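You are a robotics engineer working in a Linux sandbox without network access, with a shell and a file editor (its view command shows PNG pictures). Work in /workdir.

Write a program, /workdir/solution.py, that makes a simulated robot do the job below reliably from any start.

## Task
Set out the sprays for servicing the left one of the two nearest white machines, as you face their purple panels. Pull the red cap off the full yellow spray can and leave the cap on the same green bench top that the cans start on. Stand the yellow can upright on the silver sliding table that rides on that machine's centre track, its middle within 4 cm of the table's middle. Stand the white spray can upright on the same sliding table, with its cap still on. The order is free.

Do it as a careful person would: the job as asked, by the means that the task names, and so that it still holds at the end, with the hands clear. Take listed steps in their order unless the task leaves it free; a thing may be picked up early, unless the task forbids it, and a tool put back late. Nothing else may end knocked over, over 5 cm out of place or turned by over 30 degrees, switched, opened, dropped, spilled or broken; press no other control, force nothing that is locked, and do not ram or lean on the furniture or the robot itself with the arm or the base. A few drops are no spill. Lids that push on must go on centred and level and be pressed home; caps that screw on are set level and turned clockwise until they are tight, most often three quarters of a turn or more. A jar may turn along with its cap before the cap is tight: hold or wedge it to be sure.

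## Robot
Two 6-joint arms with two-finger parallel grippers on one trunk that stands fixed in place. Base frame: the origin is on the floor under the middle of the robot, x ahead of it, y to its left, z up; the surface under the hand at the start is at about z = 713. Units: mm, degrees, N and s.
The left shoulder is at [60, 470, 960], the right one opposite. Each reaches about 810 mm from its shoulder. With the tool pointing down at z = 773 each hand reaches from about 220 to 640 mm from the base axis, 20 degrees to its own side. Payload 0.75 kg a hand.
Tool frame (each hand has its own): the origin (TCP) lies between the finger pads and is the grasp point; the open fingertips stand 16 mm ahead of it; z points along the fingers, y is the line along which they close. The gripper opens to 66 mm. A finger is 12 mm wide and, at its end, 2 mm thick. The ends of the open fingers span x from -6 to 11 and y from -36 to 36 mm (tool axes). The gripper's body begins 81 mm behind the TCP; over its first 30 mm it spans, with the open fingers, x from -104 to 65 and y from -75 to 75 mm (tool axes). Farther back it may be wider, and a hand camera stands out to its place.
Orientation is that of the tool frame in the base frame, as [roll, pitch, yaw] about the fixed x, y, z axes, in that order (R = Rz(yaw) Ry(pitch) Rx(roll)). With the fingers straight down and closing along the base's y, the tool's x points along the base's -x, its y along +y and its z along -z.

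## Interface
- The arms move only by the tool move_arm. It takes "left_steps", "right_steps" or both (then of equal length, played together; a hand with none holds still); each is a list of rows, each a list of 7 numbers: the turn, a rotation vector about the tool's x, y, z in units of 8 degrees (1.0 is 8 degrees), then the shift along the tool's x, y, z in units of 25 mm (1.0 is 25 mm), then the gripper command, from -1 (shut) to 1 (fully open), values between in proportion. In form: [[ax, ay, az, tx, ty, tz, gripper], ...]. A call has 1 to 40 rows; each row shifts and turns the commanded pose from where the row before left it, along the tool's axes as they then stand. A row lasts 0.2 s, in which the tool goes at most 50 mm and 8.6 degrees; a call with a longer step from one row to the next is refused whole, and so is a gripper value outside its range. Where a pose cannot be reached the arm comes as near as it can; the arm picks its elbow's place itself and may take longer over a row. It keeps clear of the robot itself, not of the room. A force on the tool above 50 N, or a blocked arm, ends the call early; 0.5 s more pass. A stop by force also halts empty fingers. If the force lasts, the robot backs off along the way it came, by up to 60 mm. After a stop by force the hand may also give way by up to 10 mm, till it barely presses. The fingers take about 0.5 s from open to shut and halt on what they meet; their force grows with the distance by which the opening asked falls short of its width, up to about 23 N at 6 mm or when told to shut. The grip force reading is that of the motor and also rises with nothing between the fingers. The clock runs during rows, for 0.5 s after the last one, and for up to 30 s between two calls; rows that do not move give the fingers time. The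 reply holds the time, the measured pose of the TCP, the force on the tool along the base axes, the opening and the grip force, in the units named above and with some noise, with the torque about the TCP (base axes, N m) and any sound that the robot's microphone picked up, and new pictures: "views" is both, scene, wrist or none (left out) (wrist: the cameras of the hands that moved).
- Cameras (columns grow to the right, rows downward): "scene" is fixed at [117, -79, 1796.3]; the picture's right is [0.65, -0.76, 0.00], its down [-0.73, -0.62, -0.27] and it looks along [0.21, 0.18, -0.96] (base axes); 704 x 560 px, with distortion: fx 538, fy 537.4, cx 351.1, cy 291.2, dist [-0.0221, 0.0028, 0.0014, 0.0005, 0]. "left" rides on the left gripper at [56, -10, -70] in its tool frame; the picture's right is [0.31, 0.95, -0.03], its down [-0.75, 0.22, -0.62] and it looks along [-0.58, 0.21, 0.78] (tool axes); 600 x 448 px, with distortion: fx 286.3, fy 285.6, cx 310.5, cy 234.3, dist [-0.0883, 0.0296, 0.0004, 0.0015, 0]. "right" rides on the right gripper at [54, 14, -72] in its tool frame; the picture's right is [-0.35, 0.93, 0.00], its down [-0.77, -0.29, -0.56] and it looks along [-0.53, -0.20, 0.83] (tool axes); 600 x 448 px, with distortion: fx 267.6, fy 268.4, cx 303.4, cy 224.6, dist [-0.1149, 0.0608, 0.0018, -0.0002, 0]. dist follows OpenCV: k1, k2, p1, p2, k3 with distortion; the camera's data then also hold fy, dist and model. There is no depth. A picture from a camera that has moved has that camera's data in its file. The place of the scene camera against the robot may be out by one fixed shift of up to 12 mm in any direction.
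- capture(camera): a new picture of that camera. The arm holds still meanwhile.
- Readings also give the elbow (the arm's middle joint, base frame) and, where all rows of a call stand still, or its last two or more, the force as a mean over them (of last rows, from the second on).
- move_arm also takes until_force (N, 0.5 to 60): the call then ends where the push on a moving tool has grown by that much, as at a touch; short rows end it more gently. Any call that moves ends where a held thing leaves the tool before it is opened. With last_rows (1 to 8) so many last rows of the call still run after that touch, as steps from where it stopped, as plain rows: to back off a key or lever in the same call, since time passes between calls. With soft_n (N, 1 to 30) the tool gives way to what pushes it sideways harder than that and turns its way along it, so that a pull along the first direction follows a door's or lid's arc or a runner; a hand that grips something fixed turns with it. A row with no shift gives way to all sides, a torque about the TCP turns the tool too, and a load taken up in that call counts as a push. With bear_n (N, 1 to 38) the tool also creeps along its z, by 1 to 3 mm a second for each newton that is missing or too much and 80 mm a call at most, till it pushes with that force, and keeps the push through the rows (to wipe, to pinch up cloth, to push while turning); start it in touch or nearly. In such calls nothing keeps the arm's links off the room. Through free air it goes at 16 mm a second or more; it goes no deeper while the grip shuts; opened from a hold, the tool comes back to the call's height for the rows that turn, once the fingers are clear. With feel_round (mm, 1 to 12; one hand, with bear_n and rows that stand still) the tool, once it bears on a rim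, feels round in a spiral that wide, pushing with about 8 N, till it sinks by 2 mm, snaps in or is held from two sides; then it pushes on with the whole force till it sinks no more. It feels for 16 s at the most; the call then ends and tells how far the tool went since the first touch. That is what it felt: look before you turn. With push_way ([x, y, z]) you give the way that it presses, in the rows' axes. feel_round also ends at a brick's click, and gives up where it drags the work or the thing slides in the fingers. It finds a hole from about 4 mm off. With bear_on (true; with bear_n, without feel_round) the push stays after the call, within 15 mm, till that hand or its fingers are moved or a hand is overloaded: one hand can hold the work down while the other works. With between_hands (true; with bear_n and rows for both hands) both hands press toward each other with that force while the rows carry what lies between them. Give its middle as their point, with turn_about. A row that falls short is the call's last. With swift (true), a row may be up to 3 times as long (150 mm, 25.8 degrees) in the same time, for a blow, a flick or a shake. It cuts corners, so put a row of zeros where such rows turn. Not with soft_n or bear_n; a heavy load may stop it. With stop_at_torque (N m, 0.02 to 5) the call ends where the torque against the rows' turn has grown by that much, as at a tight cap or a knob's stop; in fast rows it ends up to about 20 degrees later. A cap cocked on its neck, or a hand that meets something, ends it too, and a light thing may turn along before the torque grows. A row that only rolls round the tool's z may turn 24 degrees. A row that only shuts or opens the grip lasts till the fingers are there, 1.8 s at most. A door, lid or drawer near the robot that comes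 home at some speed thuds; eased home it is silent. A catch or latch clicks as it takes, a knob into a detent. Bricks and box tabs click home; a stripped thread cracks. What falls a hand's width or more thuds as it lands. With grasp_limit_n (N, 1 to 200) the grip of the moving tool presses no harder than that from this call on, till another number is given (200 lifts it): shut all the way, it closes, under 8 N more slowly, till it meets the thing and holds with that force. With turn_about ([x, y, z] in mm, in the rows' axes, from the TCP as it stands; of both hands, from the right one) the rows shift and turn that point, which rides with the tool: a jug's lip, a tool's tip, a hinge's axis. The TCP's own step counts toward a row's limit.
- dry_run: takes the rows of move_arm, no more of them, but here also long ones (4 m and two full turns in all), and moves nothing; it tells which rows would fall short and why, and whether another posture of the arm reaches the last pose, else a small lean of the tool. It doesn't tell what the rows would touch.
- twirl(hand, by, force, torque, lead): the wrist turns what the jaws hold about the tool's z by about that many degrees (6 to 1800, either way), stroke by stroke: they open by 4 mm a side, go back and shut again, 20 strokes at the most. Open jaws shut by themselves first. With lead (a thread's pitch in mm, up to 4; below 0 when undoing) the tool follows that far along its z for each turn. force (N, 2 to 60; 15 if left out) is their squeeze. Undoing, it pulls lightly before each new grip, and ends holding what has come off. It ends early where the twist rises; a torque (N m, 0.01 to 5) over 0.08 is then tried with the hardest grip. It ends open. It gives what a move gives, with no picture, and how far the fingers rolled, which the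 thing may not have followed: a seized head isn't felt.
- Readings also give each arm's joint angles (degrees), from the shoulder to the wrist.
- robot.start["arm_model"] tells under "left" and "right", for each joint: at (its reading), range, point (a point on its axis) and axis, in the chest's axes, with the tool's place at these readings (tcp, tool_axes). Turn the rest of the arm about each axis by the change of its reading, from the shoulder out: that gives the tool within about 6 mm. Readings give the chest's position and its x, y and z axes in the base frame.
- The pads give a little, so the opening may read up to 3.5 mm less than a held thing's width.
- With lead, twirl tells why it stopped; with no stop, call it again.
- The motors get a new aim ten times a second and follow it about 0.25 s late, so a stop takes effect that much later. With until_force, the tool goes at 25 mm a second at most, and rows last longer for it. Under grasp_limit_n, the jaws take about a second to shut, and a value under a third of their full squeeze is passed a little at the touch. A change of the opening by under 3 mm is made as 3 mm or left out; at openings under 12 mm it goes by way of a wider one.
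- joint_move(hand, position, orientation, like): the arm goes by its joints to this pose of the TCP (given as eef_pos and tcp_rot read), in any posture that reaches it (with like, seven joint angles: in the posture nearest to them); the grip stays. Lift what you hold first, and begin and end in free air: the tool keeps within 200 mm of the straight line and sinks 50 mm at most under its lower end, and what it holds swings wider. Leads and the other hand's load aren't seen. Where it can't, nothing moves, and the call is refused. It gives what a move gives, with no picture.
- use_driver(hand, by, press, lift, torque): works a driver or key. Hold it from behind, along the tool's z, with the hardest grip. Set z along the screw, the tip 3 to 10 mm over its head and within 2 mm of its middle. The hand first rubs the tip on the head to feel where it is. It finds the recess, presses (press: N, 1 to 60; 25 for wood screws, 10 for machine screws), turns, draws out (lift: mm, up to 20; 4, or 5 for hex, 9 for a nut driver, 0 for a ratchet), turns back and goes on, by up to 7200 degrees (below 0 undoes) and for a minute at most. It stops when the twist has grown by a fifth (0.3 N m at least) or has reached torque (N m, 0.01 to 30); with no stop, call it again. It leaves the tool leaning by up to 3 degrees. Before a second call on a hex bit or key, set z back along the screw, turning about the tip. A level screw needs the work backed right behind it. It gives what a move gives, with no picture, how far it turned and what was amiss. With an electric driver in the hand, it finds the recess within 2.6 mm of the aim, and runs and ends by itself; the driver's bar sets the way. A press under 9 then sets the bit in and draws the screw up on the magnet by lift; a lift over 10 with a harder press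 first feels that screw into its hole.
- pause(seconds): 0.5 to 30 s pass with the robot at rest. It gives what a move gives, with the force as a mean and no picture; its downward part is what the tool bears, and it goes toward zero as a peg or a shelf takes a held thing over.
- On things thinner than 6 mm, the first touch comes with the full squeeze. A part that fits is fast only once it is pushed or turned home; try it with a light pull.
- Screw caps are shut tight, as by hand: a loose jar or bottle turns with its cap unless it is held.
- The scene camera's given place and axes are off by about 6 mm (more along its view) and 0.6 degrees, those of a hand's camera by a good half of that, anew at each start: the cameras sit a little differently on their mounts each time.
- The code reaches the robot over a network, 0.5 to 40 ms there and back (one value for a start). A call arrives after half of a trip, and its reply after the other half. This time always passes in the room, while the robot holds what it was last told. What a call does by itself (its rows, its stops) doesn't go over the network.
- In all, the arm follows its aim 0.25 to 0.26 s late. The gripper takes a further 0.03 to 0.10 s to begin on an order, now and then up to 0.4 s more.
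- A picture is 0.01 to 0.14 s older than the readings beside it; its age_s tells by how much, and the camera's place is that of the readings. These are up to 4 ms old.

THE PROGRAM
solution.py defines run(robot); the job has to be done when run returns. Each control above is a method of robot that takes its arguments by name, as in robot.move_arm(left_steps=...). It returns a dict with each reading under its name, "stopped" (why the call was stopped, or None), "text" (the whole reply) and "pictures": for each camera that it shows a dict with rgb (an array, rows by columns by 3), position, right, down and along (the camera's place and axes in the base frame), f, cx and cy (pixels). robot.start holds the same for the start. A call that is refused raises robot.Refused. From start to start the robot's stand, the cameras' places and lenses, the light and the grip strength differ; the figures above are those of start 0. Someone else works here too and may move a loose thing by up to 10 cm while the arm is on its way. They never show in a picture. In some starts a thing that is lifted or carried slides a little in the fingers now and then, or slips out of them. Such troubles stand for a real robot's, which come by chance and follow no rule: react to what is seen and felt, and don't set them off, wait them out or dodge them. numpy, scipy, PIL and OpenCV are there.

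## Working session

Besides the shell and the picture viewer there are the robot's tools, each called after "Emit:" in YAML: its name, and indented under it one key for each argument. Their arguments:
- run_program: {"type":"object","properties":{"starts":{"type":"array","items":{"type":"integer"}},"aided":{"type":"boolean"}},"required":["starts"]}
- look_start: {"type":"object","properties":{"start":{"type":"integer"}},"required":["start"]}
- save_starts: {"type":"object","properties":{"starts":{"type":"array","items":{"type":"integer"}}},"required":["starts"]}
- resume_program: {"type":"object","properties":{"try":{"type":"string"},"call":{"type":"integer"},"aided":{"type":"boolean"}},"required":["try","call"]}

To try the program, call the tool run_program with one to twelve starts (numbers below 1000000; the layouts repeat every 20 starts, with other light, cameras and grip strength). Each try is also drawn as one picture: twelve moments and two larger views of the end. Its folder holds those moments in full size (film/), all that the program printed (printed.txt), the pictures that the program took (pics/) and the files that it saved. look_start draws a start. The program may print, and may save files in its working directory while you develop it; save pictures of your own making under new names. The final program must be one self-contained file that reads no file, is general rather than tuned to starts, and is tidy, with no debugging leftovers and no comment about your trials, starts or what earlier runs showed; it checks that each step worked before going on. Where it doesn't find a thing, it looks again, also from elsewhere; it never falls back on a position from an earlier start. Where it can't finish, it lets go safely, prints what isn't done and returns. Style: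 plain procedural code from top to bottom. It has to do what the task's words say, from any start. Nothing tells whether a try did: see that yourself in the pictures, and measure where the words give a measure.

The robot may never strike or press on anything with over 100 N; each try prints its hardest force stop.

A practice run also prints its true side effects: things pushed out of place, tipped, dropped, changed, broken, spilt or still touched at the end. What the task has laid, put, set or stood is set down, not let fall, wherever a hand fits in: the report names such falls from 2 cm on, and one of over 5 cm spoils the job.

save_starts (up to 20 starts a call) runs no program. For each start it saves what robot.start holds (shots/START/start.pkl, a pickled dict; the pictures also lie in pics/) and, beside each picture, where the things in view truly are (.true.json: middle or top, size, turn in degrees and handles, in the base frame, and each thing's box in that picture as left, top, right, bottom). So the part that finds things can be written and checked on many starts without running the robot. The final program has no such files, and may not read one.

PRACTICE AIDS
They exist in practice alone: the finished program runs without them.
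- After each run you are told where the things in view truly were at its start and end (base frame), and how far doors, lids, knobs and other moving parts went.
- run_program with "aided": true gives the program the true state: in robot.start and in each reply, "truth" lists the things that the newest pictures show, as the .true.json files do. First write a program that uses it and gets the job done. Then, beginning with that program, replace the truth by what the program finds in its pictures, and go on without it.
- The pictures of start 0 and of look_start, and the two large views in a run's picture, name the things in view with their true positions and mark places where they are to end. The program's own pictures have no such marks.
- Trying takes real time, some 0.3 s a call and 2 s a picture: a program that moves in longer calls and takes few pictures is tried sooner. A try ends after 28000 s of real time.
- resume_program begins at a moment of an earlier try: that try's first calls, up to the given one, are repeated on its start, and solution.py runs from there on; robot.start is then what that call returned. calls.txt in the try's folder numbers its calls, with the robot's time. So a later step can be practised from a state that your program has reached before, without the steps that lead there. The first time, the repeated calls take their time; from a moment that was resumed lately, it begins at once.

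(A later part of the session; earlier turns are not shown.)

```bash
cd /workdir/dev && cat p1.py
```

```text
"""Set out the two spray cans on the sliding table of the left machine.

All places are given in the machine's frame, in mm: the origin is on the bench under the
middle of the table, x runs along the track away from the panel, y to the left and z up.
Each arm calibrates itself against the machine's edges with its own camera. The fingers
are wider apart at their roots than at their tips, so they are lowered over a can from above.
"""
from types import SimpleNamespace

import cv2
import numpy as np
from scipy.ndimage import gaussian_filter1d
from scipy.spatial.transform import Rotation

# The robot. Joints: waist, shoulder, elbow, forearm roll, wrist bend, wrist roll.
HANDS = ("left", "right")
UPPER_ARM, FOREARM, HAND_LENGTH, ELBOW_SET = 305.9, 300.0, 200.0, 11.25
JOINT_LOW = np.array([-175, -104, ELBOW_SET + 8, -175, 6, -175])
JOINT_HIGH = np.array([175, 70, 178, 175, 126, 175])
JOINT_FRICTION = np.array([0.12, 0.25, 0.1, 0.4, 0.2, 0.25])
PARKED = np.array([0, -28, 85, 0, 105, 0])
SEARCH_POSTURES = ((-30, -25, 65, 30, 110, 95), (-20, -42, 75, 10, 115, 85), (-50, -42, 88, 20, 115, 55),
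                   (-30, -25, 50, 40, 110, 120), (-45, -42, 40, 40, 105, 165), (-45, -42, 100, 30, 95, 85))
VIEWING_RANGE = np.array([[15, -45, 45, -30, 20, -165], [85, 40, 160, 140, 115, 60]])
LIFTING_LEVER = 365
STAND_FRONT, STAND_TOP = 178, 835
FINGER_MIDDLE, GAP_AT_TCP, GAP_SLOPE, PALM_DEPTH = 3.5, 67.7, 0.21, 86
HAND_POINTS = np.array([[x, side * y, z] for side in (-1, 0, 1) for xs, y, z in [
    ((-2, 9), 36, 16), ((-15, 22), 72, -55), ((-25, 30), 75, -78), ((-25, 30), 75, -105),
    ((45, 70), 30, -62), ((70,), 30, -88), ((-65, -108), 24, -95), ((-112,), 24, -130),
    ((-28, 28), 38, -150), ((-28, 28), 38, -190), ((-25, 25), 35, -225)] for x in xs], float)

# The machine's shape; its scale is measured.
PANEL_FOOT = np.array([-207.3, 0, 57.7])
PANEL_UP = np.array([0.6198, 0, 0.7848])
PANEL_OUT = np.array([-0.7848, 0, 0.6198])
PANEL = (-255.3, 255.3, 0, 127.3)
SCREEN = (-105.4, 45.4, 20.2, 117.4)
TABLE_HALF, TABLE_TOP, TABLE_SLOT = np.array([107, 174]), 203.5, 70.3
BODY_FRONT, BODY_HALF, BODY_TOP, TRACK_SLOT = -224, 285, 168.8, 42.1
STOP_BUTTON = np.array([-174, 205, 141])
GANTRY_FRONT, BENCH_EDGE = 230, -345

# The things: the colour of the outline, the shares of the height at which the cap begins and
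# the red stripe lies, and a first guess at the radius and height, which are measured.
KINDS = {
    "white can": SimpleNamespace(colour="pale", shoulder=0.765, stripe=0.63, capped=True, size=(30, 190)),
    "yellow can": SimpleNamespace(colour="warm", shoulder=0.815, stripe=0.69, capped=True, size=(30, 240)),
    "open can": SimpleNamespace(colour="warm", shoulder=0.815, stripe=0.69, capped=False),
    "red cap": SimpleNamespace(colour="red", shoulder=0.0, stripe=0.5, capped=True),
}
CAP_TO_BODY = 0.975
HOVER, CENTRE_TOLERANCE, MOST_LEAN = 30, 36, 6
FROM_OVER_MACHINE, FROM_OVER_BENCH = -35, -78

# The calibration vector: the machine's scale and its table's slide, the machine's place and
# turn, and for each arm the errors of its base (6), its joints (6) and its camera's mount (6).
ARM_SPREAD = [12, 12, 12, 0.6, 0.6, 0.1, 1.5, 1.5, 1.5, 3, 3, 3, 3, 3, 3, 0.3, 0.3, 0.3]
SPREAD = np.array([0.08, 10, 110, 130, 60, 7] + ARM_SPREAD * 2)
ARM_START = {"left": 6, "right": 24}


class Trouble(Exception):
    """A step did not work."""


# ---------------------------------------------------------------- geometry

def frame(shift=(0, 0, 0), turn=(0, 0, 0)):
    pose = np.eye(4)
    pose[:3, :3] = cv2.Rodrigues(np.radians(np.array(turn, float)))[0]
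    pose[:3, 3] = shift
    return pose


def step_between(start, end):
    """The shift and the turn, in the axes of start, that lead to end."""
    step = np.linalg.solve(start, end)
    return np.r_[step[:3, 3], Rotation.from_matrix(step[:3, :3]).as_rotvec(degrees=True)]


def carry_points(pose, points):
    return points @ pose[:3, :3].T + pose[:3, 3]


def raised(pose, height):
    return frame((0, 0, height)) @ pose


def heading(azimuth):
    angle = np.radians(azimuth)
    return np.stack([np.cos(angle), np.sin(angle)], -1)


def hand_pose(xy, z, azimuth, pitch, depth):
    """The tool pose that has the point (xy, z) between the fingers, depth behind the TCP."""
    return (frame((*xy, z), (0, 0, azimuth)) @ frame(turn=(0, 90 + pitch, 0))
            @ frame((-FINGER_MIDDLE, 0, depth)))


def elbow_frame(q):
    return (frame(turn=(0, 0, q[0])) @ frame(turn=(0, q[1] + ELBOW_SET, 0))
            @ frame((0, 0, UPPER_ARM), (0, q[2] - ELBOW_SET, 0)))


def forward(q):
    """The tool pose, from the shoulder, at these joint angles."""
    return (elbow_frame(q) @ frame((0, 0, FOREARM), (0, 0, q[3])) @ frame(turn=(0, q[4], 0))
            @ frame((0, 0, HAND_LENGTH), (0, 0, q[5])))


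def inverse(pose):
    """The joint angles for a tool pose; beyond the arm's reach the elbow comes out straight."""
    wrist = pose[:3, 3] - HAND_LENGTH * pose[:3, 2]
    span = np.linalg.norm(wrist)
    waist = np.degrees(np.arctan2(wrist[1], wrist[0]))
    lean = np.degrees(np.arccos(wrist[2] / span))
    upper, fore = (np.degrees(np.arccos(np.clip((a * a + span * span - b * b) / (2 * a * span), -1, 1)))
                   for a, b in ((UPPER_ARM, FOREARM), (FOREARM, UPPER_ARM)))
    rest = (frame(turn=(0, 0, waist)) @ frame(turn=(0, lean + fore, 0)))[:3, :3].T @ pose[:3, :3]
    hand = [np.arctan2(rest[1, 2], rest[0, 2]), np.arccos(np.clip(rest[2, 2], -1, 1)),
            np.arctan2(rest[2, 1], -rest[2, 0])]
    return np.r_[waist, lean - upper - ELBOW_SET, upper + fore + ELBOW_SET, np.degrees(hand)]


def robust_fit(residuals, start, prior, spread, noise, rounds=4):
    """Gauss-Newton with a Cauchy loss and a Gaussian prior. Gives the values and their covariance."""
    values = np.array(start, float)
    for _ in range(rounds):
        miss = residuals(values)
        slopes = np.array([(residuals(values + probe) - miss) / probe.sum()
                           for probe in np.diag(1e-4 * spread)]).T
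        change = np.zeros(len(values))
        for widen in (4, 2, 1, 1):
            weight = 1 / (noise ** 2 + ((miss + slopes @ change) / widen) ** 2)
            normal = slopes.T @ (slopes * weight[:, None]) + np.diag(spread ** -2.0)
            change = -np.linalg.solve(normal, slopes.T @ (weight * miss) + (values - prior) / spread ** 2)
        values += change
    return values, np.linalg.inv(normal)


# ---------------------------------------------------------------- the calibrated arms

def robot_frame(calibration):
    """The robot's base frame in the machine's."""
    return np.linalg.inv(frame(calibration[2:5], (0, 0, calibration[5])))


def arm_errors(arm, calibration):
    """The true shoulder frame, the joints' offsets and the camera's true mount."""
    own = calibration[ARM_START[arm.name]:][:18]
    shoulder = robot_frame(calibration) @ frame(arm.shoulder + own[:3], own[3:6])
    return shoulder, own[6:12], arm.mount @ frame(own[12:15], own[15:])


def read_pose(arm, reading):
    pose = frame(np.array(reading[arm.name + "_eef_pos"]) - arm.shoulder)
    pose[:3, :3] = Rotation.from_euler("xyz", reading[arm.name + "_tcp_rot"], degrees=True).as_matrix()
    return pose


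def read_joints(arm, reading):
    q = inverse(read_pose(arm, reading))
    if reading[arm.name + "_joint angles"][5] < 0:
        q[3:] = q[3] - 180 * np.sign(q[3]), -q[4], q[5] - 180 * np.sign(q[5])
    return q


def tool_at(arm, q):
    shoulder, offsets, _ = arm.errors
    return shoulder @ forward(q + offsets)


def tool_now(job, arm):
    return tool_at(arm, read_joints(arm, job.reading))


def joints_for(arm, pose):
    shoulder, offsets, _ = arm.errors
    return inverse(np.linalg.solve(shoulder, pose)) - offsets


def camera_pose(view, calibration):
    shoulder, offsets, mount = arm_errors(view.arm, calibration)
    return shoulder @ forward(view.joints + offsets) @ view.rounding @ mount


def set_calibration(job, calibration, covariance):
    job.calibration, job.covariance, job.scale = calibration, covariance, calibration[0]
    job.table = np.array([calibration[1], 0, TABLE_TOP * job.scale])
    for arm in (job.left, job.right):
        arm.errors = arm_errors(arm, calibration)


# ---------------------------------------------------------------- pictures

def picture_frame(arm, picture):
    pose = frame(np.array(picture["position"]) - arm.shoulder)
    axes = np.array([picture["right"], picture["down"], picture["along"]]).T
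    pose[:3, :3] = Rotation.from_matrix(axes).as_matrix()
    return pose


def project(lens, camera, points):
    """Pixels of points seen from one camera pose or from a stack of them."""
    local = (points - camera[..., None, :3, 3]) @ camera[..., :3, :3]
    ahead = np.maximum(local[..., 2], 1)
    x, y = local[..., 0] / ahead, local[..., 1] / ahead
    k1, k2, p1, p2, k3 = lens["dist"]
    square = x * x + y * y
    r = np.minimum(square, 3)
    bulge = 1 + r * (k1 + r * (k2 + r * k3)) + (square > 3)
    return np.stack([(x * bulge + 2 * p1 * x * y + p2 * (r + 2 * x * x)) * lens["f"] + lens["cx"],
                     (y * bulge + p1 * (r + 2 * y * y) + 2 * p2 * x * y) * lens["fy"] + lens["cy"]], -1)


def sample(image, pixels):
    grid = np.clip(pixels, -9, 9999).astype(np.float32).reshape(-1, pixels.shape[-2], 2)
    return cv2.remap(image, grid, None, cv2.INTER_LINEAR).reshape(pixels.shape[:-1] + image.shape[2:])


def ramp(value, low, high):
    return np.clip((value - low) / (high - low), 0, 1).astype(np.float32)


def unhidden(arm, gap):
    """The part of the hand camera's picture that the fingers leave free."""
    mask = np.ones(arm.lens["rgb"].shape[:2], np.float32)
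    for side in (-1, 1):
        corners = np.array([[x, side * (gap / 2 + y), z] for y, z, xs in [
            (-2, 16, (0, 11)), (4, 16, (0, 11)), (4, -58, (-24, 26)), (38, -48, (-24, 26))] for x in xs])
        rim = np.concatenate([np.linspace(a, b, 12) for a in corners for b in corners])
        pixels = np.clip(project(arm.lens, arm.errors[2], rim), -2000, 2000)
        cv2.fillConvexPoly(mask, cv2.convexHull(pixels.astype(np.int32)), 0)
    return mask


def make_view(arm, picture, reading):
    """A white-balanced picture with maps of the colours that matter."""
    image = picture["rgb"].astype(np.float32)
    smooth = cv2.GaussianBlur(image, (0, 0), 0.8)
    high, low = smooth.max(2), smooth.min(2)
    grey = (low > 0.65 * high) & (high < 245)
    white = np.median(smooth[grey & (high >= np.percentile(high[grey], 80))], 0)
    gains = 1 + (white.mean() / white - 1) * ramp(low, 250, 215)[..., None]
    smooth = smooth * gains + 4
    r, g, b = np.moveaxis(smooth, 2, 0)
    colours = {
        "purple": ramp(b / np.maximum(r, g), 1.1, 1.25) * ramp(r / g, 0.8, 0.95),
        "warm": ramp(r / b, 1.35, 1.7) * ramp(r / g, 0.8, 0.9),
        "red": ramp(r / np.maximum(g, b), 1.25, 1.7),
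        "green": ramp(g / r, 1.2, 1.45) * ramp(g / b, 0.7, 0.8),
        "pale": ramp(smooth.min(2) / smooth.max(2), 0.68, 0.8) * ramp(g / white.mean(), 0.3, 0.5),
        "dark": ramp(np.ptp(smooth, axis=2), 20, 12) * ramp(g / white.mean(), 0.55, 0.45),
    }
    colours["not red"] = 1 - colours["red"]
    joints = read_joints(arm, reading)
    rounding = np.linalg.solve(forward(joints), picture_frame(arm, picture)) @ np.linalg.inv(arm.mount)
    gap = reading[arm.name + "_finger_gap"]
    return SimpleNamespace(arm=arm, image=image * gains, colours=colours, joints=joints,
                           rounding=rounding, gap=gap, free=unhidden(arm, gap))


def find_edges(view, camera, points, tangents, inside, reach):
    """Seek each model edge across its line, within reach pixels.

    inside names the colour on the right of the tangent, or is "slot" for a thin dark line.
    Gives the pixels found, the normals, and which points were found and which are in sight.
    """
    pixels = project(view.arm.lens, camera, points)
    along = project(view.arm.lens, camera, points + 0.2 * tangents) - pixels
    along /= np.linalg.norm(along, axis=1, keepdims=True) + 1e-9
    normals = np.stack([along[:, 1], -along[:, 0]], 1)
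    offsets = np.arange(-reach - 4, reach + 4.1, 0.5)
    lines = pixels[:, None] + offsets[:, None] * normals[:, None]
    profile = np.mean([sample(view.image, lines + k * along[:, None]) for k in (-1.5, -0.5, 0.5, 1.5)], 0)
    light = profile[..., :2].mean(2)
    before, after = light[:, :-16], light[:, 16:]
    if inside == "slot":
        strength = 20 * gaussian_filter1d(light, 3, axis=1, order=2)
        gate = light[:, 8:-8] < 0.85 * np.minimum(before, after)
    else:
        if inside in ("purple", "dark"):
            strength = 6 * gaussian_filter1d(light, 1.6, axis=1, order=1)
        else:
            brightest = profile.max(1, keepdims=True) + 1
            linear = brightest * (profile / brightest) ** 2.2
            strength = 6 * np.linalg.norm(gaussian_filter1d(linear, 1.6, axis=1, order=1), axis=2)
        colour = sample(view.colours[inside], lines)
        gate = colour[:, 2:-14] * (1 - 0.5 * colour[:, 14:-2])
    mask = np.ones_like(view.free) if inside == "dark" else view.free
    free = sample(mask, lines) > 0.99
    free = free[:, :-16] & free[:, 16:]
    left, middle, right = strength[:, 7:-9], strength[:, 8:-8], strength[:, 9:-7]
    score = np.minimum(middle / (np.maximum(before, after) + 40), 0.6) * gate * free
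    score *= (middle >= left) & (middle > right)
    offsets = offsets[8:-8]
    best = np.arange(len(points)), (score * (1 - 0.5 * abs(offsets) / reach)).argmax(1)
    peak = 0.25 * (left - right)[best] / np.minimum((left - 2 * middle + right)[best], -1e-6)
    return SimpleNamespace(pixels=pixels + (offsets[best[1]] + peak)[:, None] * normals, normals=normals,
                           found=score[best] > 0.1, in_sight=free[:, len(offsets) // 2])


def join_edges(parts):
    return SimpleNamespace(**{key: np.concatenate([vars(part)[key] for part in parts]) for key in vars(parts[0])})


def edge_misses(lens, camera, points, edges):
    """How far, in pixels, each model point lies from the edge found for it (0 where none was)."""
    return np.where(edges.found, ((project(lens, camera, points) - edges.pixels) * edges.normals).sum(1), 0)


def line_points(lines, trim):
    """Points and tangents along straight lines given as (start, end, count)."""
    points, tangents = [], []
    for start, end, count in lines:
        way = np.subtract(end, start) / np.linalg.norm(np.subtract(end, start))
        points.append(np.linspace(start + trim * way, end - trim * way, count))
        tangents.append(np.tile(way, (count, 1)))
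    return np.vstack(points), np.vstack(tangents)


# ---------------------------------------------------------------- calibration by the machine

def on_panel(y, up, out=0.0):
    return PANEL_FOOT + up * PANEL_UP + out * PANEL_OUT + (0, y, 0)


def machine_model():
    """The borders of the panel and its screen, then the slots of the track and of the table."""
    y0, y1, v0, v1 = PANEL
    panel = [on_panel(y, v) for y, v in ((y0, v0), (y1, v0), (y1, v1), (y0, v1))]
    y0, y1, v0, v1 = SCREEN
    screen = [on_panel(y, v, 1.4) for y, v in ((y1, v0), (y0, v0), (y0, v1), (y1, v1))]
    lines = [(panel[i], panel[(i + 1) % 4], (26, 10)[i % 2]) for i in range(4)]
    lines += [(screen[i], screen[(i + 1) % 4], 8) for i in range(4)]
    lines += [((150, y, BODY_TOP), (380, y, BODY_TOP), 8) for y in (-TRACK_SLOT, TRACK_SLOT)]
    lines += [((x, -170, TABLE_TOP), (x, 170, TABLE_TOP), 18) for x in (-TABLE_SLOT, TABLE_SLOT)]
    points, tangents = line_points(lines, 10)
    return SimpleNamespace(points=points, tangents=tangents, slot=points[:, 2] > BODY_TOP - 1,
                           sliding=points[:, 2] > TABLE_TOP - 1)


def machine_points(job, calibration):
    return job.machine.points * calibration[0] + np.outer(job.machine.sliding, (calibration[1], 0, 0))


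def finger_model(gap):
    """The outline of both fingertips in the tool frame."""
    lines = []
    for side in (-1, 1):
        a, b, c, d, e = (np.array([x, side * (gap / 2 + y), z]) for x, y, z in [
            (-12.8, 3.15, -24), (0.8, -0.55, 14.1), (10.3, -0.55, 14.1), (10.3, 1.85, 14.1), (18.1, 17.9, -24)])
        lines += [(*ends[::side], count) for ends, count in (((a, b), 12), ((b, c), 4), ((d, e), 12))]
    return line_points(lines, 3)


def camera_doubt(job, view):
    """The expected camera pose, and a square root of the covariance of its shift and turn."""
    camera = camera_pose(view, job.calibration)
    slopes = np.array([step_between(camera, camera_pose(view, job.calibration + probe)) / probe.sum()
                       for probe in np.diag(1e-3 * SPREAD)]).T
    floor = np.diag([1.5, 1.5, 1.5, 0.25, 0.25, 0.25]) ** 2
    return camera, np.linalg.cholesky(slopes @ job.covariance @ slopes.T + floor)


def guess_cameras(job, view, camera, doubt):
    """Camera poses, in units of the doubt, from which the panel would cover the purple pixels."""
    purple = [on_panel(y, v) for y in (-245, -180, -150, -115, 55, 90, 130, 165, 245) for v in (10, 45, 85, 118)]
    other = [on_panel(y, v) for y in np.linspace(-240, 240, 9) for v in (-12, 140)]
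    other += [on_panel(y, v) for y in (-268, -92, -30, 32, 268) for v in (35, 70, 105)]
    points = np.array(purple + other) * job.scale
    guesses = 1.2 * job.random.normal(size=(30000 if doubt[0, 0] > 50 else 5000, 6))
    for blur, jitter in ((8, 0.3), (6, 0.2), (4, 0.1), (3, 0.05), (2, 0.025), (2, 0)):
        steps = guesses @ doubt.T
        cameras = np.tile(np.eye(4), (len(steps), 1, 1))
        cameras[:, :3, 3] = steps[:, :3]
        cameras[:, :3, :3] = Rotation.from_rotvec(steps[:, 3:], degrees=True).as_matrix()
        pixels = project(view.arm.lens, camera @ cameras, points)
        seen = sample(cv2.GaussianBlur(view.colours["purple"], (0, 0), blur), pixels)
        seen[:, :len(purple)] -= 0.3
        seen[:, len(purple):] *= -1
        score = (seen * sample(view.free, pixels)).sum(1) - 0.1 * (guesses ** 2).sum(1)
        best = guesses[np.argsort(-score)[:100]]
        guesses = np.vstack([best, np.repeat(best, 30, 0) + jitter * job.random.normal(size=(3000, 6))])
    return best[[0, 5, 20, 60]]


def match_machine(job, view):
    """The machine's edges in this view, or None where they can't be told for sure."""
    camera, doubt = camera_doubt(job, view)
    model, points, lens = job.machine, machine_points(job, job.calibration), view.arm.lens
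    spread = np.linalg.norm(doubt, axis=1)
    guesses = [np.zeros(6)]
    if spread[:3].max() > 4 or spread[3:].max() > 0.6:
        guesses += list(guess_cameras(job, view, camera, doubt))

    def posed(guess):
        return camera @ frame(*np.split(doubt @ guess, 2))

    best = None
    for guess in guesses:
        for reach in (12, 7, 4, 3):
            edges = join_edges([find_edges(view, posed(guess), points[part], model.tangents[part], inside, reach)
                                for part, inside in ((~model.slot, "purple"), (model.slot, "slot"))])
            guess, _ = robust_fit(lambda g: edge_misses(lens, posed(g), points, edges),
                                  guess, 0, np.ones(6), reach / 7, 2)
        edges.found &= abs(edge_misses(lens, posed(guess), points, edges)) < 0.8
        crossing = edges.found & (abs(model.tangents[:, 1]) < 0.5)
        enough = max(30 if len(guesses) == 1 else 60, 0.6 * (edges.in_sight & ~model.slot).sum())
        if edges.found.sum() >= enough and crossing.sum() >= 10 and np.linalg.norm(guess) < 7:
            if best is None or edges.found.sum() > best.found.sum():
                best = edges
    return best


def match_fingers(view):
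    """The fingertips' outline in this view, or None."""
    points, tangents = finger_model(view.gap)
    arm, shift = view.arm, step_between(view.arm.mount, view.arm.errors[2])[:3]
    for reach in (20, 10, 5, 3):
        edges = find_edges(view, arm.mount @ frame(shift), points, tangents, "dark", reach)
        shift, _ = robust_fit(lambda s: edge_misses(arm.lens, arm.mount @ frame(s), points, edges),
                              shift, 0, np.full(3, 3.0), reach / 7, 2)
    edges.found &= abs(edge_misses(arm.lens, arm.mount @ frame(shift), points, edges)) < 1
    per_finger = edges.found.reshape(2, -1).sum(1)
    return (arm, points, edges) if per_finger.min() >= 8 and per_finger.sum() >= 32 else None


def recalibrate(job):
    def misses(calibration):
        points = machine_points(job, calibration)
        parts = [edge_misses(view.arm.lens, camera_pose(view, calibration), points, edges)
                 for view, edges in job.machine_sightings]
        parts += [2 * edge_misses(arm.lens, arm_errors(arm, calibration)[2], outline, edges)
                  for arm, outline, edges in job.finger_sightings]
        return np.concatenate(parts)

    calibration = job.calibration
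    for _ in range(6):
        worst = np.percentile(abs(misses(calibration)), 99)
        calibration, covariance = robust_fit(misses, calibration, job.prior, SPREAD, max(0.7, worst / 4), 1)
        if worst < 2.8:
            break
    set_calibration(job, calibration, covariance)


def look(job, arm):
    """Take a picture with this hand and refine the calibration by what it shows."""
    view = make_view(arm, job.robot.capture(camera=arm.name)["pictures"][arm.name], job.reading)
    fingers = match_fingers(view) if sum(seen[0] is arm for seen in job.finger_sightings) < 5 else None
    if fingers:
        job.finger_sightings.append(fingers)
    edges = match_machine(job, view)
    view.matched = edges is not None
    job.views = job.views[-10:] + [view]
    if view.matched:
        job.machine_sightings.append((SimpleNamespace(arm=arm, joints=view.joints, rounding=view.rounding), edges))
        recalibrate(job)
    return view


# ---------------------------------------------------------------- finding the cans

def outline(kind, shape, eye):
    """The outline of an upright can seen from eye (z over its foot): points of the unit cylinder, and tangents."""
    towards = eye[:2] - shape[:2]
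    facing = np.degrees(np.arctan2(towards[1], towards[0]))
    half = np.degrees(np.arccos(min(1, shape[2] / np.linalg.norm(towards))))
    heights = np.linspace(0.04, 0.97 if kind.capped else kind.shoulder - 0.03, 36)
    widths = np.where((heights > kind.shoulder) & (kind.shoulder > 0), CAP_TO_BODY, 1)
    points, tangents = [], []
    for side in (-1, 1):
        points.append(np.c_[widths[:, None] * heading(facing + side * half), heights])
        tangents.append(np.tile((0, 0, -side), (len(heights), 1)))
    near, far = facing + np.linspace(-0.8, 0.8, 10) * half, facing + 180 + np.linspace(-0.9, 0.9, 24) * (180 - half)
    rims = [(near, 1, 0.015, -1)]
    if kind.capped:
        rims.append((far, widths[-1], 1, -1) if eye[2] > shape[3] else (near, widths[-1], 1, 1))
    for angles, width, height, way in rims:
        points.append(np.c_[width * heading(angles), np.full(len(angles), height)])
        tangents.append(np.c_[way * heading(angles + 90), np.zeros(len(angles))])
    return np.vstack(points), np.vstack(tangents)


def on_can(unit, shape, foot):
    """Points of the unit cylinder on one can or many, each given as (x, y, radius, height)."""
    shape = shape[..., None, :]
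    return np.concatenate([shape[..., :2] + unit[..., :2] * shape[..., 2:3], foot + unit[..., 2:] * shape[..., 3:]], -1)


def colour_score(job, view, kind, shapes, foot):
    """How well each of these cans would explain the colours in the view."""
    camera = camera_pose(view, job.calibration)
    towards = camera[:2, 3] - shapes[:, :2]
    facing = np.degrees(np.arctan2(towards[:, 1], towards[:, 0]))[:, None]
    top = 1 if kind.capped else kind.shoulder
    levels = np.linspace(0.08, top - 0.05, 6)

    def share(colour, spots):
        angle, width, height = np.array(spots, float).T
        unit = np.concatenate([width[:, None] * heading(facing + angle), (0 * facing + height)[..., None]], -1)
        pixels = project(view.arm.lens, camera, on_can(unit, shapes, foot))
        free = sample(view.free, pixels)
        return (sample(view.colours[colour], pixels) * free).sum(1) / np.maximum(free.sum(1), 0.7 * len(spots))

    body = [(angle, 1, level) for angle in (-45, 0, 45) for level in levels]
    beside = [(angle, 1.35, level) for angle in (-85, 85) for level in levels]
    beside += [(angle, 1.35, 0) for angle in (-40, 0, 40)]
    if kind.capped:
        body += [(angle, 0.7, 1) for angle in range(0, 360, 60)]
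        beside += [(angle, 1.35, 1) for angle in range(120, 241, 30)]
    stripe = np.max([share("red", [(angle, 1, kind.stripe + off) for angle in (-45, -20, 0, 20, 45)])
                     for off in (-0.03, 0, 0.03)], 0)
    score = share(kind.colour, body) - 0.6 * share(kind.colour, beside) + 0.4 * np.minimum(2 * stripe, 1)
    if kind.shoulder > 0:
        score -= share("red", [(0, 1, level) for level in (0.1, 0.25, 0.4, 0.5)])
    crown = [(angle, 0.6, 1) for angle in range(0, 360, 90)]
    if kind.colour == "pale":
        return score - share("red", crown)
    return score + share("red" if kind.capped else "not red", crown) - 1


def fit_can(job, views, kind, shape, foot, spread, lowest=0.0):
    """Fit the outline above the share lowest of the height.

    Gives the shape, its uncertainty in mm, and the share of the outline that each view bears out.
    """
    cameras = [camera_pose(view, job.calibration) for view in views]
    prior = shape
    for reach in (9, 5, 3):
        sights = []
        for view, camera in zip(views, cameras):
            unit, tangents = outline(kind, shape, camera[:3, 3] - (0, 0, foot))
            used = unit[:, 2] >= lowest
            points = on_can(unit[used], shape, foot)
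            zoom = max(1, 0.8 * view.arm.lens["f"] / np.linalg.norm(points - camera[:3, 3], axis=1).min())
            edges = find_edges(view, camera, points, tangents[used], kind.colour, round(reach * min(zoom, 3)))
            sights.append((view.arm.lens, camera, unit[used], zoom, edges))

        def misses(trial):
            return [edge_misses(lens, camera, on_can(unit, trial, foot), edges) / zoom
                    for lens, camera, unit, zoom, edges in sights]

        shape, covariance = robust_fit(lambda trial: np.concatenate(misses(trial)), shape, prior, spread, reach / 6, 2)
    supports = [(edges.found & (abs(miss) < 1.3)).sum() / max(edges.in_sight.sum(), 0.4 * len(miss))
                for (*_, edges), miss in zip(sights, misses(shape))]
    return shape, np.sqrt(np.trace(covariance)), np.array(supports)


def detect(job, views, thing, area):
    """Seek the thing standing on area (x0, x1, y0, y1, z); note its place and size if it is there."""
    kind, foot = KINDS[thing.name], area[4]
    sizes = [thing.shape[2:]] if thing.measured else [thing.shape[2:] * (1, k) for k in (0.88, 0.94, 1, 1.06, 1.12)]
    shapes = np.array([(x, y, *size) for size in sizes
                       for x in np.arange(area[0], area[1], 6) for y in np.arange(area[2], area[3], 6)])
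    score = sum(np.maximum(colour_score(job, view, kind, shapes, foot), 0) for view in views)
    spread = np.array([20, 20, 0.3, 1] if thing.measured else [20, 20, 3, 12])
    best, best_shape = 0, None
    for _ in range(3 if thing.measured else 6):
        pick = score.argmax()
        if score[pick] < 0.5:
            break
        shape, doubt, supports = fit_can(job, views, kind, shapes[pick], foot, spread)
        colours = np.array([colour_score(job, view, kind, shape[None], foot)[0] for view in views])
        agree = (supports > 0.5) & (colours > 0.6)
        merit = supports.sum() + 0.3 * np.clip(colours, 0, 1).sum()
        if agree.sum() >= (1 if thing.measured else 2) and doubt < 3 and merit > best:
            best, best_shape = merit, shape
        score[np.linalg.norm(shapes - shapes[pick], axis=1) < 12] = -1
    if best_shape is not None:
        thing.shape = np.r_[best_shape[:2], thing.shape[2:]] if thing.measured else best_shape
        thing.foot, thing.measured, thing.seen = foot, True, True
    return best_shape is not None
```

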